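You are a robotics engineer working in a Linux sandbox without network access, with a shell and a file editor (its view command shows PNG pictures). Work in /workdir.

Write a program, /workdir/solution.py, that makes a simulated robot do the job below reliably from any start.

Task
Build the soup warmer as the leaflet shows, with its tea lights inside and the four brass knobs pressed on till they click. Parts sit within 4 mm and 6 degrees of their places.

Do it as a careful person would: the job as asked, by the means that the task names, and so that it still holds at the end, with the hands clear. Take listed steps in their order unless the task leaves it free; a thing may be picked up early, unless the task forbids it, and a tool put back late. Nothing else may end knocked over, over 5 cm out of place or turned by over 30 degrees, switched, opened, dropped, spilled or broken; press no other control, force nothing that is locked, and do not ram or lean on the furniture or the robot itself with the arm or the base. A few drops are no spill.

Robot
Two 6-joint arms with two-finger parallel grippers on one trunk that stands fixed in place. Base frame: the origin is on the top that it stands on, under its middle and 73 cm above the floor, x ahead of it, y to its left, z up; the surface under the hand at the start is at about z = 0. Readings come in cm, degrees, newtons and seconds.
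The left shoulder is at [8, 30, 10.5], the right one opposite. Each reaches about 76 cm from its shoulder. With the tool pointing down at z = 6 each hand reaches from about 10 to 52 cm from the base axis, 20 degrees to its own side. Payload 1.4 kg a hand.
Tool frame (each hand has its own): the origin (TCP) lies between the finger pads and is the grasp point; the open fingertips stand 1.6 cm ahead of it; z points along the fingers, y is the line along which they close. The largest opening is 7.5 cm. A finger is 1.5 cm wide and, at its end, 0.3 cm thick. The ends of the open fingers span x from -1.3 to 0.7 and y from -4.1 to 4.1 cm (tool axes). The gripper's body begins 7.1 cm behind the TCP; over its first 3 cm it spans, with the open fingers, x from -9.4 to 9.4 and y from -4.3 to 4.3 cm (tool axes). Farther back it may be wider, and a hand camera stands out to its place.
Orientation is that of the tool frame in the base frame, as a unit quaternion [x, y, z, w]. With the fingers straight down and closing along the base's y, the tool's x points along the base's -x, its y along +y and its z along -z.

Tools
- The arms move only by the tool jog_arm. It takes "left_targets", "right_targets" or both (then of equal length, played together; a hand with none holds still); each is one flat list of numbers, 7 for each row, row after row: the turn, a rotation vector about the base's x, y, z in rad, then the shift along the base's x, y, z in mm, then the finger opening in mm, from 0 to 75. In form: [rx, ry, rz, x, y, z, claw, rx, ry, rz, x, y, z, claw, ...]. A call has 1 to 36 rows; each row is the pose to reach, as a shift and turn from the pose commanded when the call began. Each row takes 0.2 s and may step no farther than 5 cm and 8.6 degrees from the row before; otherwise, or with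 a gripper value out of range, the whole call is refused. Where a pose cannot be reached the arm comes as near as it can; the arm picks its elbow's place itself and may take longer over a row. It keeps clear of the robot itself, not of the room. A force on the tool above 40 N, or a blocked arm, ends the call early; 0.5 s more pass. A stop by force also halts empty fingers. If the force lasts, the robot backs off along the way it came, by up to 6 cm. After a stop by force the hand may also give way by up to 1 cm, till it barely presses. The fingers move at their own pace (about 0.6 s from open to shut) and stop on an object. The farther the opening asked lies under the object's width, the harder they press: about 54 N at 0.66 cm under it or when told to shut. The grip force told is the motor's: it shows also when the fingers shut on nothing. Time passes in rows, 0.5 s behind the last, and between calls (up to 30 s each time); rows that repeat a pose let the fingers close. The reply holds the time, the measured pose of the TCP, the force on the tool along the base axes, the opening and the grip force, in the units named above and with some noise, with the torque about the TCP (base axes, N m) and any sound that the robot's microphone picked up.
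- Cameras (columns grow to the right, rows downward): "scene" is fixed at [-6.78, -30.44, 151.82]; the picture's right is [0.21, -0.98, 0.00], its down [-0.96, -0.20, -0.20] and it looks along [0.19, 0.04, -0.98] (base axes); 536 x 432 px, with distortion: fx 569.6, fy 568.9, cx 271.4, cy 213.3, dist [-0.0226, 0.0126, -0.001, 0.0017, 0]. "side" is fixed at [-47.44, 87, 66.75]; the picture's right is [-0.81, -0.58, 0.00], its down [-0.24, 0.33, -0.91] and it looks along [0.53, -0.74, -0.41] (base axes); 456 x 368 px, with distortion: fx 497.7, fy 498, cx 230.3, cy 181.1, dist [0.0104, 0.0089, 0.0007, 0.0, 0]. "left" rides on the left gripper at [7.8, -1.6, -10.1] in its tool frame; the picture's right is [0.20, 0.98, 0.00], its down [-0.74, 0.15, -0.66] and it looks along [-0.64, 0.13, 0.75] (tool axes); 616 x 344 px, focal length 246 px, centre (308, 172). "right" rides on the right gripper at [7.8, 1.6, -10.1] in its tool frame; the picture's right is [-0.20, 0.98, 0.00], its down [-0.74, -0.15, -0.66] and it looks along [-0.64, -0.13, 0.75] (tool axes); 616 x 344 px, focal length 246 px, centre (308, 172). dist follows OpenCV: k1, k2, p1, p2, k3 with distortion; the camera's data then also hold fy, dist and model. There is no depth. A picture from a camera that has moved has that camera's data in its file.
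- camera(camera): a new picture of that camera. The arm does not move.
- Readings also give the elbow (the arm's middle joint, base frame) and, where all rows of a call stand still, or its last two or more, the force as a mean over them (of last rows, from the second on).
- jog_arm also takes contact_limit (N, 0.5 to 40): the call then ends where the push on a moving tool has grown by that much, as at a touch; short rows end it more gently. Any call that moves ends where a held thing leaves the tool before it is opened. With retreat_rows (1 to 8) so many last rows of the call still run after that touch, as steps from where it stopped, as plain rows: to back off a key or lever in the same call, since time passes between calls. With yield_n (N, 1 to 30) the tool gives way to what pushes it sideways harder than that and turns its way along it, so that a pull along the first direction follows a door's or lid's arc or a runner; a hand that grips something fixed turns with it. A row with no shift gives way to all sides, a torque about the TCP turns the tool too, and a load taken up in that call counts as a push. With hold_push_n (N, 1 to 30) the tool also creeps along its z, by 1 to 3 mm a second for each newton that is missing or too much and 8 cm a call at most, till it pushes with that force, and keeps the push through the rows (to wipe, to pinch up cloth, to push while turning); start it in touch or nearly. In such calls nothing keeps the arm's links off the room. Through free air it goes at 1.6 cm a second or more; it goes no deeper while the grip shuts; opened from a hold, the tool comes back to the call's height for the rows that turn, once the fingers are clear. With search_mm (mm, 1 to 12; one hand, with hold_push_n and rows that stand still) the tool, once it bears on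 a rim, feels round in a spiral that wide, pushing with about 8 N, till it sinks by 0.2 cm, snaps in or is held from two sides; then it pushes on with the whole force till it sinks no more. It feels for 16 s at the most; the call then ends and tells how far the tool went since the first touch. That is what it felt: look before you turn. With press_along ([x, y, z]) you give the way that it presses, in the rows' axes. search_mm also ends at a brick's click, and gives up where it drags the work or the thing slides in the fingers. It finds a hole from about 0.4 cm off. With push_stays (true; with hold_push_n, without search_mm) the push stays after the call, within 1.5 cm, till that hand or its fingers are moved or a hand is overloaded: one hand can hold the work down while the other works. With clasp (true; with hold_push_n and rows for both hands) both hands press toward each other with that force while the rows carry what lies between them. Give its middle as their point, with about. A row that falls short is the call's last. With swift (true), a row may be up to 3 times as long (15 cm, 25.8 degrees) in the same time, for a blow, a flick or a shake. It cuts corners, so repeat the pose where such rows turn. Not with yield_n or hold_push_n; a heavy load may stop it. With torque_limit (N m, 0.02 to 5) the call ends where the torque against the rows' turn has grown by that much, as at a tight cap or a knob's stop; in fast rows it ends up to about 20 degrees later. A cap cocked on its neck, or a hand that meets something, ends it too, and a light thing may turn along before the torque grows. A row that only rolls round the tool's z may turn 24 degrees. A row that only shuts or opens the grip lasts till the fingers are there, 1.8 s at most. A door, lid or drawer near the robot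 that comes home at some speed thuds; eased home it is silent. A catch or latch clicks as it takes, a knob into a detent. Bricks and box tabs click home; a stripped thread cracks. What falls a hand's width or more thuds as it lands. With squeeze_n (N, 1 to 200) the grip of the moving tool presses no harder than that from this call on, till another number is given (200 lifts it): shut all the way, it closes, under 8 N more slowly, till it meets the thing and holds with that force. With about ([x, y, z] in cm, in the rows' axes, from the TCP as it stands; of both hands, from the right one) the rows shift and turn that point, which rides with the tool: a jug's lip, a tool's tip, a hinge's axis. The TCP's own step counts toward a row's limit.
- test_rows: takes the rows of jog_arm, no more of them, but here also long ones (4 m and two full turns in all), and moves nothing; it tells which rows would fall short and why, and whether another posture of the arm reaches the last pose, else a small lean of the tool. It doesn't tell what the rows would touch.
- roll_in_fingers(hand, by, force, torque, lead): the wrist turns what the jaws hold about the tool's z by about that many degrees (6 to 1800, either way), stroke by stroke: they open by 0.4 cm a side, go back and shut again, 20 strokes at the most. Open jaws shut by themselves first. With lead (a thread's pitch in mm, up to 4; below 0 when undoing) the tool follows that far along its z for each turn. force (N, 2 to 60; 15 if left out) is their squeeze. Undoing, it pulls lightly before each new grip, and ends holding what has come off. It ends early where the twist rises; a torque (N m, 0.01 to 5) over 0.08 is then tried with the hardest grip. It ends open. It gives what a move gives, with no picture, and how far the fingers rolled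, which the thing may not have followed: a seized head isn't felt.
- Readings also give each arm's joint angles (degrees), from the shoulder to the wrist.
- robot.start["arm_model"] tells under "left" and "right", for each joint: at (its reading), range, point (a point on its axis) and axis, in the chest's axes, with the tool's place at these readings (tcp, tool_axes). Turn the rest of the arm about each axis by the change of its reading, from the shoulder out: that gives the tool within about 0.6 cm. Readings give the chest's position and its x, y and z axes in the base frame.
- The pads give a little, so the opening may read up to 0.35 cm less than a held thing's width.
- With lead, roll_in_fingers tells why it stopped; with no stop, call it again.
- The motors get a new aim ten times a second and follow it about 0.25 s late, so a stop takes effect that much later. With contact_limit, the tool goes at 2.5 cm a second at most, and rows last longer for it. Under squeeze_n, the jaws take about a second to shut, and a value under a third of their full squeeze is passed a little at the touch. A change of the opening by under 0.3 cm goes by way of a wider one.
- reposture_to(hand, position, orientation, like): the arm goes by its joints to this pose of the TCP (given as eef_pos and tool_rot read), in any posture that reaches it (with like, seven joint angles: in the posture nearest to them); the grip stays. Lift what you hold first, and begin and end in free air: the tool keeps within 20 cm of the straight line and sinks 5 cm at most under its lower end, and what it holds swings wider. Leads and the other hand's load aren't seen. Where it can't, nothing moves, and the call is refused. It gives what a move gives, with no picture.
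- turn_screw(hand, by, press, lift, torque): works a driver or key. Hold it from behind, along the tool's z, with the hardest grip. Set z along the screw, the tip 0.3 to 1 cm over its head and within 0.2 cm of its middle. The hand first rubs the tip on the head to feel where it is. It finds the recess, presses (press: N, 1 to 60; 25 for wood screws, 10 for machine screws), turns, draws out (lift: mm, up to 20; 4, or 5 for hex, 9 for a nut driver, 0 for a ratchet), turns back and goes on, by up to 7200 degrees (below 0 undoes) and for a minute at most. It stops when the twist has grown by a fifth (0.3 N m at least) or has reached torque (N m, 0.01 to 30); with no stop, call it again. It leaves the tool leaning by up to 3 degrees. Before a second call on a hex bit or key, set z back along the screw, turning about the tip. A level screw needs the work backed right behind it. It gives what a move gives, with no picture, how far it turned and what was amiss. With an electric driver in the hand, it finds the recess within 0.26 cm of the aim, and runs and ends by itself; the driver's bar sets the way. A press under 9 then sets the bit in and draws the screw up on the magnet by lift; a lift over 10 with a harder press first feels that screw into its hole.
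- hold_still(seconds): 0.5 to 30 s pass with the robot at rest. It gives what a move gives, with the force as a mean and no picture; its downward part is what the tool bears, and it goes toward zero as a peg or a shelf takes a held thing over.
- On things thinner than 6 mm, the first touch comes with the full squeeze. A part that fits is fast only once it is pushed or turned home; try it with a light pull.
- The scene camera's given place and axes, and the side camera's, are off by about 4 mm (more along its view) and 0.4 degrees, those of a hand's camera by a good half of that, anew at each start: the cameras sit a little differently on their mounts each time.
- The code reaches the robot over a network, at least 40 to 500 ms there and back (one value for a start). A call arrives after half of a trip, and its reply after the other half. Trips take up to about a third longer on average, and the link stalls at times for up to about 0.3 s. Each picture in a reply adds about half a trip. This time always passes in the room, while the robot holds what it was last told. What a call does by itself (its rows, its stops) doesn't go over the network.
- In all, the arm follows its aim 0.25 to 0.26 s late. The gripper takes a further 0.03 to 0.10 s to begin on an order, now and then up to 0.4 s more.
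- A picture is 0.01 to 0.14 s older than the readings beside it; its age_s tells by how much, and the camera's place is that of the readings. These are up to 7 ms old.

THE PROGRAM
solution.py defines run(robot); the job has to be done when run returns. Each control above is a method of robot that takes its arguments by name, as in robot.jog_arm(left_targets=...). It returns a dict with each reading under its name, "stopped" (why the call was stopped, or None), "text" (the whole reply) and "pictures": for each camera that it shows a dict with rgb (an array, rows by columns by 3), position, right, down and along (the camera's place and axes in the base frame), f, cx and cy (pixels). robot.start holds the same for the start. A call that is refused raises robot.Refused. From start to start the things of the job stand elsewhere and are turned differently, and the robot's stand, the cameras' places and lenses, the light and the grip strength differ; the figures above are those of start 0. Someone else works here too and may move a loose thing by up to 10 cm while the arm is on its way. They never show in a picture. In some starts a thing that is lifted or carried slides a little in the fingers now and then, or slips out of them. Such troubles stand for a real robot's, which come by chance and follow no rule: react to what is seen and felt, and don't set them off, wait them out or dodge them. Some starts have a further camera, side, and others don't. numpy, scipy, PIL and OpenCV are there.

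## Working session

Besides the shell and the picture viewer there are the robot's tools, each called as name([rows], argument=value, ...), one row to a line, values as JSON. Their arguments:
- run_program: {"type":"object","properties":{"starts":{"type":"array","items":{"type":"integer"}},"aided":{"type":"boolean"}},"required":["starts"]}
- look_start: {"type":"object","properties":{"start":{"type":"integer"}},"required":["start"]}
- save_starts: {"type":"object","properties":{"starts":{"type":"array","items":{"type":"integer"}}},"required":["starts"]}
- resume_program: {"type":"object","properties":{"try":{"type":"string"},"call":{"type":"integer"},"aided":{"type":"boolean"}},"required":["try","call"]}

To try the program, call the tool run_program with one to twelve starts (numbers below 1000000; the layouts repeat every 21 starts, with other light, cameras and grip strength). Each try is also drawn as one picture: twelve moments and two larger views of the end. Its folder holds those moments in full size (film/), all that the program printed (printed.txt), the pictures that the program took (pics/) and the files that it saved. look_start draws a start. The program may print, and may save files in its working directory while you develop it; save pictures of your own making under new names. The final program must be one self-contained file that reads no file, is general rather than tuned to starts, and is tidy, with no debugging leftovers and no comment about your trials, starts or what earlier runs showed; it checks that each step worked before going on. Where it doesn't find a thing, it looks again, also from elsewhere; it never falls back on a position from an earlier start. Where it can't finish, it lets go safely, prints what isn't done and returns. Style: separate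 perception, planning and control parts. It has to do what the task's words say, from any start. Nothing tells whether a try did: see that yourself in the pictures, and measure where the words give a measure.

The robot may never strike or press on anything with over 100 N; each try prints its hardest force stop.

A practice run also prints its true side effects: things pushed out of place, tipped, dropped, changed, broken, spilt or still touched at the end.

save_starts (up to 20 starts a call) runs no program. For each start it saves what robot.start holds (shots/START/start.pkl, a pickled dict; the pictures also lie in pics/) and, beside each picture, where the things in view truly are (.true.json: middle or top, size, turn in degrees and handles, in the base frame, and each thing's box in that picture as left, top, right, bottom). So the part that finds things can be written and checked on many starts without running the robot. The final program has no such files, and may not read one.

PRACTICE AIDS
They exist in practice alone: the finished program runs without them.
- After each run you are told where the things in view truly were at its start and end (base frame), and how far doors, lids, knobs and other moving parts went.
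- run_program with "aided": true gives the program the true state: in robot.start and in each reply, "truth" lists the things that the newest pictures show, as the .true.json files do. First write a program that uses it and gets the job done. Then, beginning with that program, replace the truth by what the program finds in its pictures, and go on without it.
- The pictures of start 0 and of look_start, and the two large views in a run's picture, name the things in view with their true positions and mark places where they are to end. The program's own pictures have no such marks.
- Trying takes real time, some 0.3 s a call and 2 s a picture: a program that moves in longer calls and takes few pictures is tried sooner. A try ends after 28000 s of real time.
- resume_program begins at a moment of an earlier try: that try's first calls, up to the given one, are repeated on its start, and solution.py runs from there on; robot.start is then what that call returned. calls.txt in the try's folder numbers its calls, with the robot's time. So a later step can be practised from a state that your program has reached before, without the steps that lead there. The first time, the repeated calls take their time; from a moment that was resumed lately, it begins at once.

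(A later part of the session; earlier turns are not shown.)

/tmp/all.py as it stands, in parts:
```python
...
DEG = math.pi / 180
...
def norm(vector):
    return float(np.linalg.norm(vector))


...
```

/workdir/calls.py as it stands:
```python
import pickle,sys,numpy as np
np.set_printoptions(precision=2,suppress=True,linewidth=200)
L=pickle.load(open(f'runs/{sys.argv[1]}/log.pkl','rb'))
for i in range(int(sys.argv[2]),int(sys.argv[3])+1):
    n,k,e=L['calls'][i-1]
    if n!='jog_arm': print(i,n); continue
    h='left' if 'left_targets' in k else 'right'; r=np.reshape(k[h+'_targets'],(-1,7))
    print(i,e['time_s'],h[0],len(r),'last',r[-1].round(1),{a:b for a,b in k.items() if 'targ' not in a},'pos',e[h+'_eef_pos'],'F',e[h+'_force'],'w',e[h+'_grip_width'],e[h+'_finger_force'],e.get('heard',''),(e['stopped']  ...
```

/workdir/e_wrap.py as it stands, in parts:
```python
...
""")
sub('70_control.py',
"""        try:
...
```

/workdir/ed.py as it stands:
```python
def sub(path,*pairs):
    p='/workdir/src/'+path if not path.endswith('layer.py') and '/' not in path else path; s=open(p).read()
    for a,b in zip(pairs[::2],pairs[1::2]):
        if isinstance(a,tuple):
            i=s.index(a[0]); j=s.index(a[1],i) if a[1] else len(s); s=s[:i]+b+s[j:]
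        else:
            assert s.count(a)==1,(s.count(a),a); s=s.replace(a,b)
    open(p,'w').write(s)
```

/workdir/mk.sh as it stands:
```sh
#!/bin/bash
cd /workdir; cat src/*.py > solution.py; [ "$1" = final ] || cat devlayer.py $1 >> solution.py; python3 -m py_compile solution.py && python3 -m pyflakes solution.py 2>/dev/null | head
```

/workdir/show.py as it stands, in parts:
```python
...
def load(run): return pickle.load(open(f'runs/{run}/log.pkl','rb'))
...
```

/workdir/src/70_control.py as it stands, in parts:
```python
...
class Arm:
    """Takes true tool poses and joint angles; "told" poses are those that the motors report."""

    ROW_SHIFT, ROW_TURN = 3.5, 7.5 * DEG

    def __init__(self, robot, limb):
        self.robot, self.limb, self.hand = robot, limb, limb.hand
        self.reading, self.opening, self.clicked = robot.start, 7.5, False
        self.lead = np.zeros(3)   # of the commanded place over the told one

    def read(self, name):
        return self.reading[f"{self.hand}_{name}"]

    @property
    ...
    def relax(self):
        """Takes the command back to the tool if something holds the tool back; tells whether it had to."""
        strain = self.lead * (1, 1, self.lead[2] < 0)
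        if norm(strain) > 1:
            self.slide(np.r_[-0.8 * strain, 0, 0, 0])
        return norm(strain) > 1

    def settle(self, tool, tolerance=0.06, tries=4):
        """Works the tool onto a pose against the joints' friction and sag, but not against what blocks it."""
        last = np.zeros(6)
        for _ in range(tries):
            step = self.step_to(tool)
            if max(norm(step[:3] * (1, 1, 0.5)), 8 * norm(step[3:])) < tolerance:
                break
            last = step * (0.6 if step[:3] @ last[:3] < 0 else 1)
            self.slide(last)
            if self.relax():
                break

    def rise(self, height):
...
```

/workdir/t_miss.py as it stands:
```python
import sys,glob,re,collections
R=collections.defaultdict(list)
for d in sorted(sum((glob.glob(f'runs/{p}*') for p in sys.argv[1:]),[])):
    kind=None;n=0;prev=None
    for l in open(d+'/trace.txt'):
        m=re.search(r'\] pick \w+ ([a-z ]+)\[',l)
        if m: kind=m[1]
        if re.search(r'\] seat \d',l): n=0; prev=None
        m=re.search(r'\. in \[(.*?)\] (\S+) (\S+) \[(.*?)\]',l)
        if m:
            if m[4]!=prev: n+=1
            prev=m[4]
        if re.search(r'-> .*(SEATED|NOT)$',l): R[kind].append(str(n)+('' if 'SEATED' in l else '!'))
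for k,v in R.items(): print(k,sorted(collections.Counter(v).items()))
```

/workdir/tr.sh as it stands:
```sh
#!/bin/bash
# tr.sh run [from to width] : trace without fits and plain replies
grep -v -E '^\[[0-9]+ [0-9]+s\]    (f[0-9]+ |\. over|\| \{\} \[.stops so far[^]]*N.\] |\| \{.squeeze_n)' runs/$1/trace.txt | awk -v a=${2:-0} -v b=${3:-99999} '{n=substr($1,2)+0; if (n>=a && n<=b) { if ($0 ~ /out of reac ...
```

```bash
cd /workdir; ./tr.sh 031_start87 810 850 230 | head -20; timeout 20 python3 calls.py 031_start87 826 834 | cut -c1-200; echo; ./tr.sh 031_start95 85 115 170 | head; timeout 20 python3 calls.py 031_start95 96 102 | cut -c1-200; echo; ./tr.sh 031_start103 440 560 150 | head -30
```

```text
[811] -> truth [20.5, 10.3, 1.1] y75.0 T87 knob[21.3 9.4 1.1]T86r+0.06
[811] examine knob[21.3 9.4 1.1]T86r left
[820] -> truth [20.5, 10.3, 1.1] y75.0 T87 knob[21.3 9.2 1.1]T86rl+0.06+0.09
[820] pick left knob[21.3 9.2 1.1]T86rl c4.2 ->None [21. 9. 1.]T0 pitch41
[822] ? (row 12: joint 6 at its end (1 is at the shoulder); short by 0.6 cm an
[831] | {} ['stopped in row 1 (left hand): the force on the tool passed its limit at 45 N (the readings are from after the stop); the commanded pose is now the measured one'] STOP stopped in row 1 (left hand): the force on the too
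[831] TROUBLE the left arm stopped in row 1 (left hand): the force on the tool passed its limit at 45 N (the readings are from after the stop); the commanded pose is now the measured one
[831] recover
[832] pick left knob[21.3 9.2 1.1]T86rl c4.2 ->None [21. 9. 1.]T0 pitch41
[842] examine knob[21.3 9.2 1.1]T86rl left
[848] -> truth [20.5, 10.3, 1.1] y75.0 T87 knob[21.4 9.2 1.1]T84rl+0.06+0.05
[848] pick left knob[21.4 9.2 1.1]T84rl c4.0 ->None [21. 9. 1.]T0 pitch49
826 camera
827 1001.1 l 1 last [-0.   0.   0.  -1.5 -0.6 -3.  38. ] {} pos [19.29, 10.56, 4.7] F [1.5, -0.2, 1.1] w 3.8 0.1  
828 1002.5 l 4 last [ -0.    0.    0.    0.2   0.7 -29.4  38. ] {} pos [19.3, 10.59, 2.08] F [-0.9, 6.1, 8.9] w 3.77 0.1  
829 1003.3 l 1 last [ 0.   0.  -0.   0.1  0.4 -5.2 38. ] {} pos [19.25, 10.55, 2.1] F [0.3, 6.0, 14.1] w 3.73 0.0  
830 1004.1 l 1 last [ 0.   0.   0.   0.6  0.8 -5.4 38. ] {} pos [19.34, 10.69, 1.94] F [-3.6, 13.0, 26.6] w 3.66 0.0  
831 1005.2 l 1 last [-0.   0.  -0.  -0.3 -0.6 -3.8 38. ] {} pos [19.31, 10.57, 2.27] F [-1.5, 5.4, 13.8] w 3.61 0.2  stopped in row 1 (left hand): the force on the too
832 1007.1 l 4 last [ 0.   0.  -0.   0.3 -0.9 35.2 38. ] {} pos [19.43, 10.66, 5.4] F [-0.5, -0.6, -1.3] w 3.86 0.1  
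833 1011.0 l 1 last [ 0.  0.  0.  0.  0.  0. 38.] {} pos [19.43, 10.65, 5.41] F [0.2, 0.2, -1.4] w 3.86 0.0  
834 test_rows

[90] . in [0.2 -0.2 -0.2 0.2 -0.2 -0.2] -0.15 -0.02 [0. 0.]
[92] confirm cup 1 right
[93] -> truth [29.5, -11.0, 2.7] y109.0 T0 SEATED
[93] examine cup[2.4 13.9 0.8]T0 left
[97] ? (row 36: the arm would meet the robot's body; short by 1.3 cm and 3.0 
[97] TROUBLE the left arm cannot get to a place
[98] ? (row 26: joint 6 at its end (1 is at the shoulder); short by 0.8 cm an
 REACH 100 the arm would meet the robot's body; short by 1.0 cm and 6.0 degrees
[100] TROUBLE the left arm did not get to a place
[100] -> truth [2.9, 14.1, 0.9] y111.0 T0 cup[19.5 45.1 0.8]T0 cup[2.4 13.9 0.8]T0
96 160.5 r 18 last [  -0.1   -0.3   -2.  -162.2 -339.8   93.    56. ] {} pos [10.53, -47.75, 21.35] F [0.6, -0.3, 0.0] w 5.66 0.1  
97 test_rows
98 test_rows
99 166.4 l 24 last [  -0.     0.2   -2.9   93.2 -243.5  -93.2   75. ] {} pos [19.75, 23.1, 12.01] F [-0.1, 0.4, 2.2] w 7.52 0.0  
100 169.7 l 15 last [  -0.     0.1   -1.6 -129.7  -68.5  -54.    75. ] {} pos [9.03, 16.34, 7.34] F [0.6, -0.6, 0.6] w 7.52 0.0  
101 171.3 l 4 last [ 0.   0.  -0.   0.4  0.1 35.  75. ] {} pos [9.11, 16.19, 10.75] F [-2.2, 2.9, -4.2] w 7.52 0.0  
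102 test_rows

[448] . wriggle 0.51
[450] . in [6.4 -2.9 70.9 -0.2 -0.6 -0.1] 7.0 7.19 [0.3 0.02]
[466] . wriggle 0.57
[468] . in [-2.2 1. 65. 0.6 0.7 -0.2] 7.0 6.62 [-0.14 0.22]
[481] . in [-0.7 1.9 52.2 -0.2 0.4 0.5] 5.3 5.28 [-0.14 0.22]
[484] . in [-0.9 1.9 48. -0. -1.6 0.4] 3.8 5.08 [-0.14 0.22]
[487] . in [5.4 2.3 21.6 0.1 -12.3 1.3] -0.15 4.19 [-0.14 0.22]
[488] TROUBLE a pose is out of reach
[488] -> truth [40.7, 0.3, 7.7] y-105.0 T19 NOT
[488] recover
[489] set_down
[498] examine long tile[37.5 -29.2 3.7]T0r right
[504] -> truth [37.5, -29.6, 3.7] y-92.0 T3 long tile[37.4 -28.9 3.7]T2r-0.08
[504] pick right long tile[37.4 -28.9 3.7]T2r c2.4 ->0 [41. 0.5 4.6]T0 pitch10
[516] seat 0
[533] . wriggle 0.5
[535] . in [-0.6 -1.1 61.7 -0.2 0.5 0.3] 7.0 6.24 [0. 0.]
[547] . wriggle 0.48
[549] . in [-0.4 -0.5 48.5 0.4 0.9 0.1] 5.3 5.0 [0. 0.]
[551] . in [0.4 -0.3 34.9 0.1 0.5 0.1] 3.8 3.57 [0. 0.]
[553] . in [1.2 -0.1 -0.6 -0.4 0.8 0.3] -0.15 0.07 [0. 0.]
[555] confirm long tile 0 right
[556] -> truth [41.0, -0.2, 4.6] y-106.0 T0 SEATED
[556] examine short tile[31.9 -35.6 3.7]T0 right
```

```bash
cd /workdir && cat > t_f1.py <<'EOF'
import pickle,glob,numpy as np
F=[];big=[]
for p in sorted(glob.glob('runs/03*/log.pkl')+glob.glob('runs/02[789]*/log.pkl')):
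    L=pickle.load(open(p,'rb'))
    for i,(n,k,e) in enumerate(L['calls']):
        if n=='jog_arm' and len(k)==1:
            h='left' if 'left_targets' in k else 'right'; f=np.linalg.norm(e[h+'_force']); F.append(f)
            if f>24: big.append((p[5:17],i+1,e[h+'_force'],e[h+'_grip_width'],len(k[h+'_targets'])//7))
print(len(F),np.percentile(F,[50,90,99,99.5,99.9,100]),len(big))
for b in big[::max(1,len(big)//30)]: print(b)
EOF
timeout 200 python3 t_f1.py; awk -F'[][ ]' '$2>=826 && $2<=827 || $2>=836 && $2<=838' runs/031_start87/trace.txt | cut -c1-150; timeout 20 python3 calls.py 031_start87 838 843 | cut -c1-150
```

```text
30462 [ 2.32808935  6.26322599 10.7845627  11.57671557 12.90134635 32.45812687] 3
('031_start103', 486, [-5.7, -6.7, 23.7], 0.46, 16)
('031_start87/', 830, [-3.6, 13.0, 26.6], 3.66, 1)
('031_start87/', 840, [-4.7, 13.8, 29.0], 3.72, 1)
[826 1000s]    f781 KNOB sup 0.78 n61 d1.4 at [21.28  9.08  1.3 ] T86 moved [-0.5 -1.2  1.2  0.   0.   0. ]
[826 1000s]    f782 KNOB sup 0.77 n61 d1.4 at [21.27  9.08  1.31] T86 moved [-0.6 -1.2  1.3  0.   0.   0. ]
[836 1012s]    f783 KNOB sup 0.85 n61 d1.4 at [21.36  9.1   1.24] T86 moved [ 0.2 -1.   0.5 -0.  -0.   0. ]
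[836 1012s]    f784 KNOB sup 0.88 n61 d1.4 at [21.36  9.1   1.24] T86 moved [ 0.2 -1.   0.6 -0.  -0.1  0. ]
838 1014.7 l 4 last [  0.    0.   -0.    0.4   1.2 -28.9  38. ] {} pos [19.38, 10.6, 2.06] F [-4.1, 5.9, 14.5] w 3.77 0.1  
839 1015.5 l 1 last [ 0.  -0.   0.  -0.   0.5 -5.6 38. ] {} pos [19.36, 10.67, 1.92] F [-2.1, 10.4, 19.8] w 3.77 0.1  
840 1016.3 l 1 last [-0.   0.   0.   0.2 -0.2 -4.2 38. ] {} pos [19.36, 10.66, 1.88] F [-4.7, 13.8, 29.0] w 3.72 0.0  
841 1017.1 l 1 last [ 0.   0.   0.  -0.2 -0.6  8.4 38. ] {} pos [19.37, 10.62, 2.11] F [-1.2, 7.0, 13.3] w 3.83 0.0  
842 1018.5 l 4 last [ 0.   0.  -0.   0.4 -0.4 35.2 38. ] {} pos [19.48, 10.57, 4.84] F [-0.2, 0.1, -2.7] w 3.86 0.1  
843 test_rows
```

```bash
cd /workdir && python3 - <<'EOF'
from ed import sub
sub('70_control.py',
"""            if self.relax():
                break
""","""            if self.relax() or norm(self.read("force")) > self.FRICTION:
                break
""",
"""    ROW_SHIFT, ROW_TURN = 3.5, 7.5 * DEG
""","""    ROW_SHIFT, ROW_TURN = 3.5, 7.5 * DEG
    FRICTION = 18   # newtons that the force reading may show with nothing touched
""")
EOF
./mk.sh; timeout 100 python3 t_miss.py 031 | tail -8; ./tr.sh 031_start87 755 811 150 | head -20
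```

```text
cup [('1', 32), ('2', 3), ('4', 1)]
tea light [('1', 34), ('2', 2)]
long tile [('1', 22), ('2', 2), ('4!', 1)]
short tile [('1', 22), ('2', 1), ('3', 1)]
grate [('1', 11), ('4', 1)]
knob [('1', 32), ('2', 12), ('3', 3), ('9', 1)]
[763] set_down
[765] | {} ['stopped in row 5 (right hand): the held thing left the tool; the commanded pose is now the measured one'] STOP stopped in row 5 (right ha
[765] TROUBLE the right arm stopped in row 5 (right hand): the held thing left the tool; the commanded pose is now the measured one
[765] recover
[767] miss
[767] examine knob[21. 9. 1.]T0r right
[774] miss
[774] -> truth [34.1, 10.0, 9.4] y-56.0 T0
[774] search knob
[777] -> knob[60. -8. 0.8]T0
[777] examine knob[60. -8. 0.8]T0 right
[783] -> truth [59.5, -6.5, 1.1] y45.0 T90 knob[59.8 -8. 1.1]T98r+0.00
[783] pick right knob[59.8 -8. 1.1]T98r c7.8 ->None [21. 9. 1.2]T90 pitch28
[794] set_down
[805] examine knob[21. 9. 1.2]T90r right
[811] -> truth [20.5, 10.3, 1.1] y75.0 T87 knob[21.3 9.4 1.1]T86r+0.06
[811] examine knob[21.3 9.4 1.1]T86r left
```

run_program(starts=[105,106,107,108,109,110,111,112,113,114,115,117], aided=true)

```text
start 105: the program ran to its end; ended at 1068 s after 888 calls; force stops 0; side effects: none; picture: runs/032_start105/film.png
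truly, at the start (base frame, cm): warmer base middle [34.6, -21.0, 4.8], turned 117.0 degrees; candle cup middle [3.2, 11.3, 0.9], turned -143.0 degrees; tea light middle [28.0, 6.2, 1.8], turned -43.0 degrees; candle cup middle [12.4, -2.8, 0.9], turned 93.0 degrees; tea light middle [17.6, -26.6, 0.9], turned -106.0 degrees; candle cup middle [13.0, 4.9, 0.9], turned 152.0 degrees; tea light middle [25.6, 24.0, 1.8], turned 24.0 degrees; long flower tile middle [44.2, -50.5, 3.7], turned -90.0 degrees; long flower tile middle [38.8, -50.5, 3.7], turned -90.0 degrees; short flower tile middle [33.0, -43.7, 3.7], turned -90.0 degrees; short flower tile middle [33.0, -57.3, 3.7], turned -90.0 degrees; warmer grate middle [39.0, 10.5, 2.4], turned -90.0 degrees; brass corner knob middle [20.6, -69.2, 1.1], turned -4.0 degrees; brass corner knob middle [10.0, -41.6, 0.9], turned -99.0 degrees; brass corner knob middle [49.8, -46.5, 0.9], turned 95.0 degrees; brass corner knob middle [29.5, -62.7, 1.8], turned 15.0 degrees
truly, at the end (base frame, cm): warmer base middle [34.7, -21.0, 4.8], turned 117.0 degrees; candle cup middle [34.6, -21.1, 2.7], turned 88.0 degrees; tea light middle [37.3, -26.5, 3.1], turned -106.0 degrees; candle cup middle [37.3, -26.4, 2.7], turned 31.0 degrees; tea light middle [31.8, -15.6, 3.1], turned -80.0 degrees; candle cup middle [31.8, -15.7, 2.7], turned 133.0 degrees; tea light middle [34.7, -21.2, 3.1], turned -98.0 degrees; long flower tile middle [39.7, -18.6, 4.6], turned -63.0 degrees; long flower tile middle [29.8, -23.5, 4.6], turned -63.0 degrees; short flower tile middle [39.2, -30.0, 4.6], turned 27.0 degrees; short flower tile middle [30.2, -12.1, 4.6], turned 27.0 degrees; warmer grate middle [34.7, -20.9, 8.1], turned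 -63.0 degrees; brass corner knob middle [35.1, -9.6, 9.4], turned -7.0 degrees; brass corner knob middle [44.1, -27.5, 9.4], turned -104.0 degrees; brass corner knob middle [25.2, -14.6, 9.4], turned 152.0 degrees; brass corner knob middle [34.2, -32.4, 9.4], turned 41.0 degrees
seated 15 calls 888 time 1068.4 cpu 123 |

start 106: the program ran to its end; ended at 1630 s after 1079 calls; force stops 0; side effects: none; picture: runs/032_start106/film.png
truly, at the start (base frame, cm): warmer base middle [38.4, 20.1, 4.8], turned -90.0 degrees; candle cup middle [5.6, 59.8, 0.9], turned 49.0 degrees; tea light middle [12.4, 46.4, 0.9], turned 116.0 degrees; candle cup middle [14.5, 24.9, 0.9], turned -168.0 degrees; tea light middle [16.9, 67.9, 0.9], turned -2.0 degrees; candle cup middle [20.7, 49.3, 1.8], turned 124.0 degrees; tea light middle [18.7, 17.2, 0.9], turned 103.0 degrees; long flower tile middle [44.2, -10.5, 3.7], turned -90.0 degrees; long flower tile middle [38.8, -10.5, 3.7], turned -90.0 degrees; short flower tile middle [33.0, -3.7, 3.7], turned -90.0 degrees; short flower tile middle [33.0, -17.3, 3.7], turned -90.0 degrees; warmer grate middle [39.0, 50.5, 2.4], turned -90.0 degrees; brass corner knob middle [44.1, 6.5, 0.9], turned -151.0 degrees; brass corner knob middle [57.9, -10.9, 0.9], turned -133.0 degrees; brass corner knob middle [7.9, -0.2, 0.9], turned 60.0 degrees; brass corner knob middle [32.2, -25.5, 1.3], turned 128.0 degrees
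truly, at the end (base frame, cm): warmer base middle [38.4, 20.1, 4.8], turned -90.0 degrees; candle cup middle [38.4, 26.0, 2.7], turned -11.0 degrees; tea light middle [38.3, 26.1, 3.1], turned -4.0 degrees; candle cup middle [38.4, 20.0, 2.7], turned -168.0 degrees; tea light middle [38.4, 14.0, 3.1], turned -109.0 degrees; candle cup middle [38.3, 14.1, 2.7], turned 31.0 degrees; tea light middle [38.4, 19.9, 3.1], turned 117.0 degrees; long flower tile middle [32.9, 20.2, 4.6], turned -90.0 degrees; long flower tile middle [44.0, 20.1, 4.6], turned -90.0 degrees; short flower tile middle [38.4, 10.1, 4.6], turned 0.0 degrees; short flower tile middle [38.5, 30.1, 4.6], turned 0.0 degrees; warmer grate middle [38.5, 20.2, 8.1], turned -90.0 degrees; brass corner knob middle [43.9, 30.1, 9.4], turned -18.0 degrees; brass corner knob middle [43.9, 10.1, 9.4], turned -103.0 degrees; brass corner knob middle [32.9, 30.1, 9.4], turned 149.0 degrees; brass corner knob middle [32.9, 10.1, 9.4], turned -87.0 degrees
seated 15 calls 1079 time 1630.3 cpu 133 |

start 107: the program ran to its end; ended at 1008 s after 714 calls; force stops 0; side effects: none; picture: runs/032_start107/film.png
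truly, at the start (base frame, cm): warmer base middle [32.3, 2.2, 4.8], turned -87.0 degrees; candle cup middle [21.7, 40.4, 1.8], turned 83.0 degrees; tea light middle [25.4, 33.1, 1.8], turned 68.0 degrees; candle cup middle [36.2, 51.4, 0.9], turned -147.0 degrees; tea light middle [9.4, 13.3, 0.9], turned -9.0 degrees; candle cup middle [19.1, 22.5, 1.8], turned -32.0 degrees; tea light middle [16.5, -8.6, 0.9], turned -57.0 degrees; long flower tile middle [44.2, -30.5, 3.7], turned -90.0 degrees; long flower tile middle [38.8, -30.5, 3.7], turned -90.0 degrees; short flower tile middle [33.0, -23.7, 3.7], turned -90.0 degrees; short flower tile middle [33.0, -37.3, 3.7], turned -90.0 degrees; warmer grate middle [39.0, 30.5, 2.4], turned -90.0 degrees; brass corner knob middle [42.1, -17.1, 1.8], turned 78.0 degrees; brass corner knob middle [19.4, 8.4, 0.9], turned -148.0 degrees; brass corner knob middle [15.9, -1.3, 0.9], turned -15.0 degrees; brass corner knob middle [20.1, -45.7, 1.3], turned -170.0 degrees
truly, at the end (base frame, cm): warmer base middle [32.3, 2.2, 4.8], turned -87.0 degrees; candle cup middle [32.1, 8.3, 2.7], turned -2.0 degrees; tea light middle [32.1, 8.3, 3.1], turned 11.0 degrees; candle cup middle [32.4, 2.2, 2.7], turned 140.0 degrees; tea light middle [32.4, 2.2, 3.1], turned -7.0 degrees; candle cup middle [32.5, -3.7, 2.7], turned -77.0 degrees; tea light middle [32.4, -3.8, 3.1], turned -73.0 degrees; long flower tile middle [26.8, 2.0, 4.6], turned 92.0 degrees; long flower tile middle [37.8, 2.5, 4.6], turned 93.0 degrees; short flower tile middle [32.8, -7.8, 4.6], turned -177.0 degrees; short flower tile middle [31.8, 12.2, 4.6], turned 3.0 degrees; warmer grate middle [32.4, 2.3, 8.1], turned -87.0 degrees; brass corner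 knob middle [27.3, -8.1, 9.4], turned 111.0 degrees; brass corner knob middle [37.4, 12.4, 9.4], turned -102.0 degrees; brass corner knob middle [26.4, 11.9, 9.4], turned 16.0 degrees; brass corner knob middle [38.3, -7.6, 9.4], turned -45.0 degrees
seated 15 calls 714 time 1007.8 cpu 107 | 495 a grate slipped out of the fingers

start 108: the program ran to its end; ended at 1280 s after 917 calls; force stops 1, the hardest at 40 N; side effects: none; picture: runs/032_start108/film.png
truly, at the start (base frame, cm): warmer base middle [36.7, 21.1, 4.8], turned -74.0 degrees; candle cup middle [12.2, 42.0, 0.9], turned -82.0 degrees; tea light middle [27.0, 50.3, 1.8], turned 1.0 degrees; candle cup middle [20.7, 14.0, 0.9], turned -9.0 degrees; tea light middle [5.6, 48.2, 0.9], turned -160.0 degrees; candle cup middle [19.6, 69.2, 0.9], turned -49.0 degrees; tea light middle [30.4, 70.1, 0.9], turned 73.0 degrees; long flower tile middle [42.5, -9.3, 3.7], turned -91.0 degrees; long flower tile middle [37.1, -9.2, 3.7], turned -91.0 degrees; short flower tile middle [31.5, -2.2, 3.7], turned -91.0 degrees; short flower tile middle [31.1, -15.8, 3.7], turned -91.0 degrees; warmer grate middle [39.0, 50.5, 2.4], turned -90.0 degrees; brass corner knob middle [21.5, -29.8, 0.9], turned 32.0 degrees; brass corner knob middle [58.0, -2.9, 0.9], turned 29.0 degrees; brass corner knob middle [51.4, -10.6, 0.9], turned -86.0 degrees; brass corner knob middle [27.7, -1.9, 1.8], turned 89.0 degrees
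truly, at the end (base frame, cm): warmer base middle [36.7, 21.1, 4.8], turned -74.0 degrees; candle cup middle [35.1, 26.9, 2.7], turned -128.0 degrees; tea light middle [36.7, 21.2, 3.1], turned -50.0 degrees; candle cup middle [36.6, 21.2, 2.7], turned 31.0 degrees; tea light middle [35.1, 26.8, 3.1], turned 91.0 degrees; candle cup middle [38.3, 15.4, 2.7], turned -139.0 degrees; tea light middle [38.2, 15.4, 3.1], turned -17.0 degrees; long flower tile middle [42.0, 22.7, 4.6], turned -74.0 degrees; long flower tile middle [31.4, 19.6, 4.6], turned -75.0 degrees; short flower tile middle [33.9, 30.7, 4.6], turned 16.0 degrees; short flower tile middle [39.3, 11.5, 4.6], turned 15.0 degrees; warmer grate middle [36.7, 21.1, 8.1], turned -74.0 degrees; brass corner knob middle [39.3, 32.2, 9.4], turned -178.0 degrees; brass corner knob middle [44.7, 12.9, 9.4], turned 46.0 degrees; brass corner knob middle [34.1, 10.0, 9.4], turned -56.0 degrees; brass corner knob middle [28.7, 29.3, 9.4], turned 119.0 degrees
seated 15 calls 917 time 1280.0 cpu 114 |

start 109: the program ran to its end; ended at 1307 s after 899 calls; force stops 0; side effects: none; picture: runs/032_start109/film.png
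truly, at the start (base frame, cm): warmer base middle [33.0, -10.0, 4.8], turned -90.0 degrees; candle cup middle [12.5, 18.0, 0.9], turned -144.0 degrees; tea light middle [22.6, 20.2, 1.8], turned 139.0 degrees; candle cup middle [20.6, 1.5, 0.9], turned -36.0 degrees; tea light middle [35.0, 36.1, 1.3], turned -57.0 degrees; candle cup middle [25.1, 29.4, 1.8], turned 42.0 degrees; tea light middle [30.8, 5.0, 1.3], turned 90.0 degrees; long flower tile middle [44.2, -40.5, 3.7], turned -90.0 degrees; long flower tile middle [38.8, -40.5, 3.7], turned -90.0 degrees; short flower tile middle [33.0, -33.7, 3.7], turned -90.0 degrees; short flower tile middle [33.0, -47.3, 3.7], turned -90.0 degrees; warmer grate middle [39.0, 20.5, 2.4], turned -90.0 degrees; brass corner knob middle [14.4, -11.6, 0.9], turned -64.0 degrees; brass corner knob middle [15.1, -53.4, 0.9], turned -102.0 degrees; brass corner knob middle [32.3, -55.5, 1.3], turned 118.0 degrees; brass corner knob middle [42.0, -25.5, 1.3], turned -54.0 degrees
truly, at the end (base frame, cm): warmer base middle [33.0, -10.0, 4.8], turned -90.0 degrees; candle cup middle [32.9, -16.1, 2.7], turned 125.0 degrees; tea light middle [33.2, -9.9, 3.1], turned 80.0 degrees; candle cup middle [33.1, -10.0, 2.7], turned -97.0 degrees; tea light middle [33.1, -3.9, 3.1], turned 179.0 degrees; candle cup middle [33.1, -4.0, 2.7], turned -18.0 degrees; tea light middle [32.8, -16.1, 3.1], turned 40.0 degrees; long flower tile middle [38.5, -9.9, 4.6], turned 90.0 degrees; long flower tile middle [27.5, -9.9, 4.6], turned 90.0 degrees; short flower tile middle [33.0, -20.0, 4.6], turned 0.0 degrees; short flower tile middle [33.1, 0.0, 4.6], turned 0.0 degrees; warmer grate middle [32.9, -10.0, 8.1], turned -90.0 degrees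; brass corner knob middle [27.5, -20.0, 9.4], turned -109.0 degrees; brass corner knob middle [38.5, 0.0, 9.4], turned -61.0 degrees; brass corner knob middle [27.5, 0.0, 9.4], turned -102.0 degrees; brass corner knob middle [38.5, -20.0, 9.4], turned 150.0 degrees
seated 15 calls 899 time 1306.7 cpu 131 |

start 110: the program ran to its end; ended at 1116 s after 771 calls; force stops 0; side effects: none; picture: runs/032_start110/film.png
truly, at the start (base frame, cm): warmer base middle [32.6, -21.6, 4.8], turned 6.0 degrees; candle cup middle [25.9, 18.1, 1.8], turned 158.0 degrees; tea light middle [15.6, -6.6, 0.9], turned 92.0 degrees; candle cup middle [21.2, 3.1, 1.8], turned 25.0 degrees; tea light middle [15.6, -15.5, 0.9], turned 159.0 degrees; candle cup middle [9.6, 1.3, 0.9], turned 142.0 degrees; tea light middle [15.0, 16.5, 0.9], turned 45.0 degrees; long flower tile middle [42.8, -50.2, 3.7], turned -93.0 degrees; long flower tile middle [37.4, -49.9, 3.7], turned -93.0 degrees; short flower tile middle [32.0, -42.8, 3.7], turned -93.0 degrees; short flower tile middle [31.2, -56.4, 3.7], turned -93.0 degrees; warmer grate middle [39.0, 10.5, 2.4], turned -90.0 degrees; brass corner knob middle [24.0, -59.2, 1.8], turned -123.0 degrees; brass corner knob middle [31.5, -68.5, 0.9], turned 108.0 degrees; brass corner knob middle [16.8, -26.8, 0.9], turned 98.0 degrees; brass corner knob middle [12.0, -49.5, 0.9], turned -54.0 degrees
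truly, at the end (base frame, cm): warmer base middle [32.6, -21.6, 4.8], turned 6.0 degrees; candle cup middle [38.6, -21.2, 2.7], turned 102.0 degrees; tea light middle [26.8, -22.4, 3.1], turned 36.0 degrees; candle cup middle [32.6, -21.5, 2.7], turned -14.0 degrees; tea light middle [32.7, -21.7, 3.1], turned 74.0 degrees; candle cup middle [26.7, -22.3, 2.7], turned 100.0 degrees; tea light middle [38.6, -21.1, 3.1], turned -25.0 degrees; long flower tile middle [32.0, -16.2, 4.6], turned 6.0 degrees; long flower tile middle [33.2, -27.0, 4.6], turned 6.0 degrees; short flower tile middle [42.5, -20.6, 4.6], turned 96.0 degrees; short flower tile middle [22.7, -22.5, 4.6], turned 96.0 degrees; warmer grate middle [32.7, -21.6, 8.1], turned 6.0 degrees; brass corner knob middle [23.2, -28.1, 9.4], turned -42.0 degrees; brass corner knob middle [43.1, -26.1, 9.4], turned 174.0 degrees; brass corner knob middle [42.0, -15.2, 9.4], turned -60.0 degrees; brass corner knob middle [22.1, -17.2, 9.4], turned 73.0 degrees
seated 15 calls 771 time 1115.9 cpu 106 |

start 111: the program ran to its end; ended at 1066 s after 746 calls; force stops 0; side effects: none; picture: runs/032_start111/film.png
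truly, at the start (base frame, cm): warmer base middle [24.7, -10.5, 4.8], turned -168.0 degrees; candle cup middle [19.7, 41.4, 0.9], turned 160.0 degrees; tea light middle [24.6, 5.3, 1.5], turned 142.0 degrees; candle cup middle [1.0, 12.5, 0.9], turned -68.0 degrees; tea light middle [18.7, 17.1, 1.8], turned -19.0 degrees; candle cup middle [38.1, 41.1, 0.9], turned -151.0 degrees; tea light middle [20.8, 23.2, 1.8], turned 92.0 degrees; long flower tile middle [44.2, -40.5, 3.7], turned -90.0 degrees; long flower tile middle [38.8, -40.5, 3.7], turned -90.0 degrees; short flower tile middle [33.0, -33.7, 3.7], turned -90.0 degrees; short flower tile middle [33.0, -47.3, 3.7], turned -90.0 degrees; warmer grate middle [38.2, 19.8, 2.4], turned -91.0 degrees; brass corner knob middle [20.7, -46.8, 1.8], turned 30.0 degrees; brass corner knob middle [29.1, -28.2, 1.8], turned -30.0 degrees; brass corner knob middle [15.7, -25.4, 0.9], turned -40.0 degrees; brass corner knob middle [19.9, -58.8, 0.9], turned -177.0 degrees
truly, at the end (base frame, cm): warmer base middle [24.7, -10.5, 4.8], turned -168.0 degrees; candle cup middle [24.8, -10.5, 2.7], turned 37.0 degrees; tea light middle [30.8, -9.2, 3.1], turned 113.0 degrees; candle cup middle [30.7, -9.3, 2.7], turned -41.0 degrees; tea light middle [18.9, -11.9, 3.1], turned -35.0 degrees; candle cup middle [18.8, -11.9, 2.7], turned 144.0 degrees; tea light middle [24.8, -10.6, 3.1], turned 29.0 degrees; long flower tile middle [23.6, -5.1, 4.6], turned 12.0 degrees; long flower tile middle [26.0, -15.8, 4.6], turned 12.0 degrees; short flower tile middle [15.0, -12.6, 4.6], turned 102.0 degrees; short flower tile middle [34.5, -8.3, 4.6], turned 102.0 degrees; warmer grate middle [24.8, -10.6, 8.1], turned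 -168.0 degrees; brass corner knob middle [33.3, -3.0, 9.4], turned 119.0 degrees; brass corner knob middle [13.8, -7.3, 9.4], turned 42.0 degrees; brass corner knob middle [16.1, -18.0, 9.4], turned 122.0 degrees; brass corner knob middle [35.7, -13.8, 9.4], turned -90.0 degrees
seated 15 calls 746 time 1066.3 cpu 103 |

start 112: the program ran to its end; ended at 1295 s after 845 calls; force stops 0; side effects: none; picture: runs/032_start112/film.png
truly, at the start (base frame, cm): warmer base middle [28.6, -13.9, 4.8], turned -82.0 degrees; candle cup middle [31.4, 35.8, 0.9], turned -33.0 degrees; tea light middle [15.0, -11.3, 0.9], turned -33.0 degrees; candle cup middle [5.1, -9.6, 0.9], turned -91.0 degrees; tea light middle [22.9, 30.5, 1.4], turned -19.0 degrees; candle cup middle [16.2, 5.0, 1.8], turned -120.0 degrees; tea light middle [4.4, 14.2, 0.9], turned 91.0 degrees; long flower tile middle [39.2, -45.5, 3.7], turned -90.0 degrees; long flower tile middle [33.8, -45.5, 3.7], turned -90.0 degrees; short flower tile middle [28.0, -38.7, 3.7], turned -90.0 degrees; short flower tile middle [28.0, -52.3, 3.7], turned -90.0 degrees; warmer grate middle [34.0, 15.5, 2.4], turned -90.0 degrees; brass corner knob middle [26.9, -66.9, 0.9], turned 173.0 degrees; brass corner knob middle [13.0, -22.5, 0.9], turned -56.0 degrees; brass corner knob middle [34.2, -26.5, 1.1], turned -175.0 degrees; brass corner knob middle [13.2, -60.6, 0.9], turned 179.0 degrees
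truly, at the end (base frame, cm): warmer base middle [28.6, -13.9, 4.8], turned -82.0 degrees; candle cup middle [29.5, -19.8, 2.7], turned -131.0 degrees; tea light middle [28.7, -13.9, 3.1], turned -27.0 degrees; candle cup middle [27.7, -7.9, 2.7], turned -52.0 degrees; tea light middle [27.8, -8.0, 3.1], turned -154.0 degrees; candle cup middle [28.6, -14.0, 2.7], turned -127.0 degrees; tea light middle [29.4, -19.8, 3.1], turned 8.0 degrees; long flower tile middle [34.1, -13.0, 4.6], turned 98.0 degrees; long flower tile middle [23.2, -14.6, 4.6], turned 98.0 degrees; short flower tile middle [30.1, -23.8, 4.6], turned 8.0 degrees; short flower tile middle [27.2, -3.9, 4.6], turned 8.0 degrees; warmer grate middle [28.7, -13.8, 8.1], turned -82.0 degrees; brass corner knob middle [21.7, -4.8, 9.4], turned -74.0 degrees; brass corner knob middle [32.6, -3.2, 9.4], turned -33.0 degrees; brass corner knob middle [24.6, -24.6, 9.4], turned -157.0 degrees; brass corner knob middle [35.5, -23.0, 9.4], turned -83.0 degrees
seated 15 calls 845 time 1294.5 cpu 156 |

start 113: the program ran to its end; ended at 2039 s after 1500 calls; force stops 0; side effects: warmer knob is still touched; picture: runs/032_start113/film.png
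truly, at the start (base frame, cm): warmer base middle [34.3, -5.4, 4.8], turned -89.0 degrees; candle cup middle [19.7, 4.9, 0.9], turned -25.0 degrees; tea light middle [-0.3, 11.3, 0.9], turned 89.0 degrees; candle cup middle [19.6, 46.3, 0.9], turned 26.0 degrees; tea light middle [7.4, 10.3, 0.9], turned -64.0 degrees; candle cup middle [22.5, -11.2, 0.9], turned 74.0 degrees; tea light middle [39.1, 9.5, 0.9], turned -1.0 degrees; long flower tile middle [39.2, -35.5, 3.7], turned -90.0 degrees; long flower tile middle [33.8, -35.5, 3.7], turned -90.0 degrees; short flower tile middle [28.0, -28.7, 3.7], turned -90.0 degrees; short flower tile middle [28.0, -42.3, 3.7], turned -90.0 degrees; warmer grate middle [34.0, 25.5, 2.4], turned -90.0 degrees; brass corner knob middle [43.1, -34.4, 1.3], turned 131.0 degrees; brass corner knob middle [14.2, -24.6, 1.8], turned -140.0 degrees; brass corner knob middle [20.0, -52.9, 0.9], turned -24.0 degrees; brass corner knob middle [8.8, -43.3, 1.1], turned -93.0 degrees
truly, at the end (base frame, cm): warmer base middle [34.3, -5.4, 4.8], turned -89.0 degrees; candle cup middle [34.4, -11.5, 2.7], turned -68.0 degrees; tea light middle [34.3, -11.5, 3.1], turned 121.0 degrees; candle cup middle [34.1, 0.7, 2.7], turned -62.0 degrees; tea light middle [34.1, 0.6, 3.1], turned -47.0 degrees; candle cup middle [34.2, -5.4, 2.7], turned 94.0 degrees; tea light middle [34.2, -5.4, 3.1], turned 34.0 degrees; long flower tile middle [28.9, -5.5, 4.6], turned 91.0 degrees; long flower tile middle [39.8, -5.2, 4.6], turned 91.0 degrees; short flower tile middle [34.6, -15.4, 4.6], turned -179.0 degrees; short flower tile middle [34.1, 4.6, 4.6], turned 1.0 degrees; warmer grate middle [34.3, -5.5, 8.1], turned -89.0 degrees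; brass corner knob middle [29.0, -15.5, 9.4], turned 169.0 degrees; brass corner knob middle [40.0, -15.2, 9.5], turned 10.0 degrees; brass corner knob middle [20.0, -52.9, 0.9], turned -24.0 degrees; brass corner knob middle [8.8, -43.3, 1.1], turned -93.0 degrees
RuntimeError: call cap
seated 12 calls 1500 time 2038.4 cpu 266 | 708 a grate does not go into its seat | 839 a grate cannot be seated as it is held | 964 a grate cannot be seated as it is held | 1150 a grate cannot be seated as it is held | 1154 the left arm stopped in row 6 (left hand): the held thing l

start 114: the program ran to its end; ended at 1265 s after 1034 calls; force stops 2, the hardest at 62 N; side effects: none; picture: runs/032_start114/film.png
truly, at the start (base frame, cm): warmer base middle [33.5, -0.3, 4.8], turned -88.0 degrees; candle cup middle [28.2, 39.5, 1.8], turned -90.0 degrees; tea light middle [21.5, 5.0, 0.9], turned 14.0 degrees; candle cup middle [28.2, 30.5, 1.8], turned -90.0 degrees; tea light middle [17.6, 34.0, 1.4], turned 179.0 degrees; candle cup middle [18.6, -2.6, 0.9], turned -65.0 degrees; tea light middle [17.2, 17.3, 1.3], turned 171.0 degrees; long flower tile middle [44.2, -30.5, 3.7], turned -90.0 degrees; long flower tile middle [38.8, -30.5, 3.7], turned -90.0 degrees; short flower tile middle [33.0, -23.7, 3.7], turned -90.0 degrees; short flower tile middle [33.0, -37.3, 3.7], turned -90.0 degrees; warmer grate middle [39.0, 30.5, 2.4], turned -90.0 degrees; brass corner knob middle [23.6, -13.0, 0.9], turned -70.0 degrees; brass corner knob middle [51.8, -24.6, 0.9], turned 147.0 degrees; brass corner knob middle [12.4, 5.5, 0.9], turned 105.0 degrees; brass corner knob middle [14.1, -24.9, 0.9], turned -70.0 degrees
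truly, at the end (base frame, cm): warmer base middle [33.5, -0.3, 4.8], turned -88.0 degrees; candle cup middle [33.3, -0.4, 2.7], turned -178.0 degrees; tea light middle [33.2, 5.6, 3.1], turned 48.0 degrees; candle cup middle [33.3, 5.7, 2.7], turned -131.0 degrees; tea light middle [33.8, -6.2, 3.1], turned -15.0 degrees; candle cup middle [33.6, -6.3, 2.7], turned -98.0 degrees; tea light middle [33.2, -0.3, 3.1], turned 147.0 degrees; long flower tile middle [28.0, -0.4, 4.6], turned -88.0 degrees; long flower tile middle [39.0, -0.1, 4.6], turned -88.0 degrees; short flower tile middle [33.2, 9.6, 4.6], turned -178.0 degrees; short flower tile middle [33.8, -10.3, 4.6], turned 2.0 degrees; warmer grate middle [33.4, -0.3, 8.1], turned -88.0 degrees; brass corner knob middle [38.6, 9.8, 9.4], turned 1.0 degrees; brass corner knob middle [28.3, -10.5, 9.4], turned -105.0 degrees; brass corner knob middle [27.6, 9.5, 9.4], turned 137.0 degrees; brass corner knob middle [39.3, -10.2, 9.4], turned 83.0 degrees
seated 15 calls 1034 time 1264.6 cpu 155 | 978 a knob does not go into its seat | 985 the left arm stopped in row 1 (left hand): the force on the

start 115: the program ran to its end; ended at 1001 s after 833 calls; force stops 0; side effects: none; picture: runs/032_start115/film.png
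truly, at the start (base frame, cm): warmer base middle [33.0, 20.0, 4.8], turned -90.0 degrees; candle cup middle [27.6, 47.3, 1.8], turned -105.0 degrees; tea light middle [36.1, 72.4, 0.9], turned 95.0 degrees; candle cup middle [10.7, 45.6, 0.9], turned -39.0 degrees; tea light middle [22.3, 30.3, 0.9], turned 3.0 degrees; candle cup middle [15.7, 18.8, 0.9], turned 5.0 degrees; tea light middle [7.4, 65.0, 0.9], turned 158.0 degrees; long flower tile middle [41.2, -12.6, 3.7], turned -93.0 degrees; long flower tile middle [35.8, -12.3, 3.7], turned -93.0 degrees; short flower tile middle [30.4, -5.2, 3.7], turned -93.0 degrees; short flower tile middle [29.6, -18.7, 3.7], turned -93.0 degrees; warmer grate middle [39.0, 50.5, 2.4], turned -90.0 degrees; brass corner knob middle [44.5, 22.7, 0.9], turned -148.0 degrees; brass corner knob middle [23.3, 4.4, 0.9], turned -13.0 degrees; brass corner knob middle [45.0, 13.2, 0.9], turned 178.0 degrees; brass corner knob middle [19.4, 10.1, 0.9], turned -48.0 degrees
truly, at the end (base frame, cm): warmer base middle [33.0, 20.0, 4.8], turned -90.0 degrees; candle cup middle [33.0, 20.1, 2.7], turned -165.0 degrees; tea light middle [32.8, 14.1, 3.1], turned 5.0 degrees; candle cup middle [33.0, 25.9, 2.7], turned -115.0 degrees; tea light middle [33.1, 26.0, 3.1], turned -89.0 degrees; candle cup middle [32.9, 14.0, 2.7], turned -10.0 degrees; tea light middle [33.0, 20.1, 3.1], turned 53.0 degrees; long flower tile middle [27.5, 20.0, 4.6], turned -90.0 degrees; long flower tile middle [38.4, 20.0, 4.6], turned -90.0 degrees; short flower tile middle [32.9, 30.1, 4.6], turned 0.0 degrees; short flower tile middle [33.0, 10.0, 4.6], turned -180.0 degrees; warmer grate middle [33.1, 20.0, 8.1], turned -90.0 degrees;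 brass corner knob middle [38.5, 30.0, 9.4], turned -88.0 degrees; brass corner knob middle [27.5, 10.0, 9.4], turned 31.0 degrees; brass corner knob middle [38.5, 10.0, 9.4], turned 149.0 degrees; brass corner knob middle [27.5, 30.0, 9.4], turned 13.0 degrees
seated 15 calls 833 time 1001.4 cpu 111 |

start 117: the program ran to its end; ended at 1196 s after 791 calls; force stops 0; side effects: none; picture: runs/032_start117/film.png
truly, at the start (base frame, cm): warmer base middle [35.1, 17.7, 4.8], turned -93.0 degrees; candle cup middle [29.2, 71.6, 0.9], turned 152.0 degrees; tea light middle [25.1, 40.2, 1.8], turned -64.0 degrees; candle cup middle [13.6, 52.7, 0.9], turned 43.0 degrees; tea light middle [11.9, 43.9, 0.9], turned -104.0 degrees; candle cup middle [17.0, 28.8, 0.9], turned -106.0 degrees; tea light middle [12.2, 14.3, 0.9], turned 134.0 degrees; long flower tile middle [43.9, -10.4, 3.7], turned -89.0 degrees; long flower tile middle [38.5, -10.5, 3.7], turned -89.0 degrees; short flower tile middle [32.6, -3.8, 3.7], turned -89.0 degrees; short flower tile middle [32.8, -17.4, 3.7], turned -89.0 degrees; warmer grate middle [39.0, 50.5, 2.4], turned -90.0 degrees; brass corner knob middle [8.8, -7.0, 0.9], turned 47.0 degrees; brass corner knob middle [13.5, 2.8, 0.9], turned -44.0 degrees; brass corner knob middle [28.5, -14.8, 1.8], turned 29.0 degrees; brass corner knob middle [14.3, -6.8, 0.9], turned 78.0 degrees
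truly, at the end (base frame, cm): warmer base middle [35.1, 17.7, 4.8], turned -93.0 degrees; candle cup middle [34.8, 11.8, 2.7], turned 57.0 degrees; tea light middle [35.0, 17.6, 3.1], turned -127.0 degrees; candle cup middle [35.4, 23.6, 2.7], turned -82.0 degrees; tea light middle [34.9, 11.8, 3.1], turned 116.0 degrees; candle cup middle [35.1, 17.6, 2.7], turned 161.0 degrees; tea light middle [35.3, 23.4, 3.1], turned 146.0 degrees; long flower tile middle [29.7, 18.0, 4.6], turned -93.0 degrees; long flower tile middle [40.6, 17.2, 4.6], turned -94.0 degrees; short flower tile middle [35.7, 27.6, 4.6], turned -4.0 degrees; short flower tile middle [34.5, 7.6, 4.6], turned 176.0 degrees; warmer grate middle [35.0, 17.6, 8.1], turned -94.0 degrees; brass corner knob middle [41.2, 27.3, 9.4], turned 119.0 degrees; brass corner knob middle [30.2, 28.0, 9.4], turned 13.0 degrees; brass corner knob middle [40.0, 7.4, 9.4], turned 55.0 degrees; brass corner knob middle [29.0, 8.0, 9.4], turned 103.0 degrees
seated 15 calls 791 time 1195.5 cpu 118 |
```

```bash
cd /workdir && ./tr.sh 032_start113 500 1260 125 | grep -v wriggle | awk '/\. in/{c++; if(c>4) next} !/\. in/{c=0} {print}' | head -70; grep " cal " runs/032_start113/trace.txt | tail -2
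```

```text
[500] seat 1
[514] . in [-0.3 0.8 71. 0.5 0.3 -0.2] 7.0 7.13 [0. 0.]
[520] . in [-0.2 0.4 48.6 -0.6 0.4 0.4] 5.3 4.89 [0. 0.]
[522] . in [-0.2 0.6 39.4 -0.3 0.1 0.1] 3.8 3.95 [0. 0.]
[525] . in [-0.2 -0.4 0.5 0.1 -0.2 0. ] -0.15 0.07 [0. 0.]
[527] confirm short tile 1 right
[531] -> truth [34.1, 4.6, 4.6] y1.0 T0 SEATED
[531] examine grate[35. 20.9 2.4]T0 left
[540] -> truth [34.0, 25.5, 2.4] y-90.0 T0 grate[34.7 20.9 2.4]T0l+0.05
[540] pick left grate[34.7 20.9 2.4]T0l c0.5 ->0 [35.2 -6.1 8.1]T0 pitch20
[553] seat 0
[568] . in [0.9 -0.9 18.3 0.6 -0.2 -0.6] 1.1 1.94 [0. 0.]
[588] . in [-1.2 0.9 17.6 -0. 0.3 -0.6] 1.1 1.82 [-0.12 -0.08]
[600] . in [2.4 2. 17.2 -0.3 0.7 -1.2] 1.1 1.89 [0.08 0.12]
[623] . in [-1.7 4.8 17.4 -0.2 0.4 -0.4] 1.1 1.85 [-0.12 0.28]
[708] TROUBLE a grate does not go into its seat
[708] -> truth [34.4, -1.3, 11.3] y-89.0 T1 NOT
[708] recover
[709] set_down
[717] examine grate[34.7 20.9 2.4]T0l left
[723] -> truth [34.1, 25.4, 2.4] y-90.0 T0 grate[34.8 20.8 2.4]T0l-0.00
[723] pick left grate[34.8 20.8 2.4]T0l c0.7 ->0 [35.3 -5.8 8.1]T0 pitch20
[734] seat 0
[759] . in [-0.3 0.6 18.4 0.3 -0.1 -0.3] 1.1 1.9 [0. 0.]
[776] . in [-0.1 -1.2 18. 0.2 -0. -0.2] 1.1 1.83 [0.06 -0.19]
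[796] . in [1.3 5.5 17.9 -1.9 0.3 -0.3] 1.1 2.08 [0.03 0.21]
[813] . in [0.9 0.9 17.1 -0.4 0.7 -0.3] 1.1 1.89 [0.11 -0.1 ]
[839] TROUBLE a grate cannot be seated as it is held
[839] -> truth [34.5, -1.5, 12.1] y-89.0 T1 NOT
[839] recover
[840] set_down
[847] examine grate[34.8 20.8 2.4]T0l left
[853] -> truth [34.0, 25.1, 2.4] y-90.0 T0 grate[34.7 20.6 2.4]T0l+0.03
[853] pick left grate[34.7 20.6 2.4]T0l c0.7 ->0 [35.2 -5.9 8.1]T0 pitch20
[865] seat 0
[886] . in [-0.2 0.4 18.5 -0. -0.2 -0.4] 1.1 1.9 [0. 0.]
[898] . in [1.3 -1.8 17.9 0.2 -0. -0.6] 1.1 1.82 [0.05 -0.22]
[917] . in [-0.3 3. 18.8 -0.1 -0.4 -0.1] 1.1 1.96 [-0.04 0.22]
[934] . in [-0.9 -1.7 16.9 0.3 0.2 -1.2] 1.1 1.77 [-0.09 -0.16]
[964] TROUBLE a grate cannot be seated as it is held
[964] -> truth [34.0, -1.5, 11.9] y-89.0 T0 NOT
[964] recover
[965] set_down
[973] examine grate[34.7 20.6 2.4]T0l left
[979] -> truth [34.0, 25.0, 2.4] y-90.0 T0 grate[34.7 20.5 2.4]T0l+0.03
[979] pick left grate[34.7 20.5 2.4]T0l c0.7 ->0 [35.2 -5.9 8.1]T0 pitch20
[989] seat 0
[1008] . in [0. 0.1 18.3 2. 0.1 -0.4] 1.1 2.1 [0. 0.]
[1026] . in [0.5 -1.5 18.6 1.7 -0. -0.7] 1.1 2.07 [0.04 -0.2 ]
[1044] . in [0.1 1.9 17.9 0.6 0.2 -0.4] 1.1 1.9 [-0.04 0.17]
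[1070] . in [-1.8 -2.2 18. 0.3 0.1 -0.6] 1.1 1.86 [-0.19 -0.13]
[1150] TROUBLE a grate cannot be seated as it is held
[1150] -> truth [34.2, -1.9, 11.8] y-88.0 T1 NOT
[1150] recover
[1151] set_down
[1154] | {} ['stopped in row 6 (left hand): the held thing left the tool; the commanded pose is now the measured one'] STOP s
[1154] TROUBLE the left arm stopped in row 6 (left hand): the held thing left the tool; the commanded pose is now the measure
[1154] recover
[1156] miss
[1156] examine grate[34.7 20.5 2.4]T0l left
[1162] -> truth [33.5, 24.7, 2.4] y-91.0 T0 grate[34.1 20.2 2.4]T0l-0.03
[1162] pick left grate[34.1 20.2 2.4]T0l c0.7 ->0 [35.2 -5.9 8.1]T0 pitch20
[1175] seat 0
[1194] . in [0.7 -2. 20.4 1. -0.9 -0.5] 1.1 2.35 [0. 0.]
[1205] . in [0.8 -1.3 17.9 1.1 0.2 -0.6] 1.1 1.96 [0. -0.3]
[1219] . in [-0.2 1.9 16.6 -1.5 1. -0.4] 1.1 2.05 [-0.16 -0.21]
[1231] . in [-1.1 3.6 17.1 -1.1 0.5 -0.5] 1.1 1.94 [-0.23 -0.1 ]
[1257] TROUBLE a grate cannot be seated as it is held
[1257] -> truth [34.3, -1.8, 12.1] y-89.0 T1 NOT
[1257] recover
[56 108s]    cal left 6 rms 0.66 [ 0.55  0.11  0.22  1.04  2.54 -0.89] [-0.27  0.11 -0.01] [ 1.35 -0.89 -0.06]
[56 108s]    cal right 6 rms 0.65 [-0.01 -0.21  0.5   0.36  0.39 -1.36] [ 0.04 -0.11  0.15] [ 1.24 -0.45 -0.14]
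```

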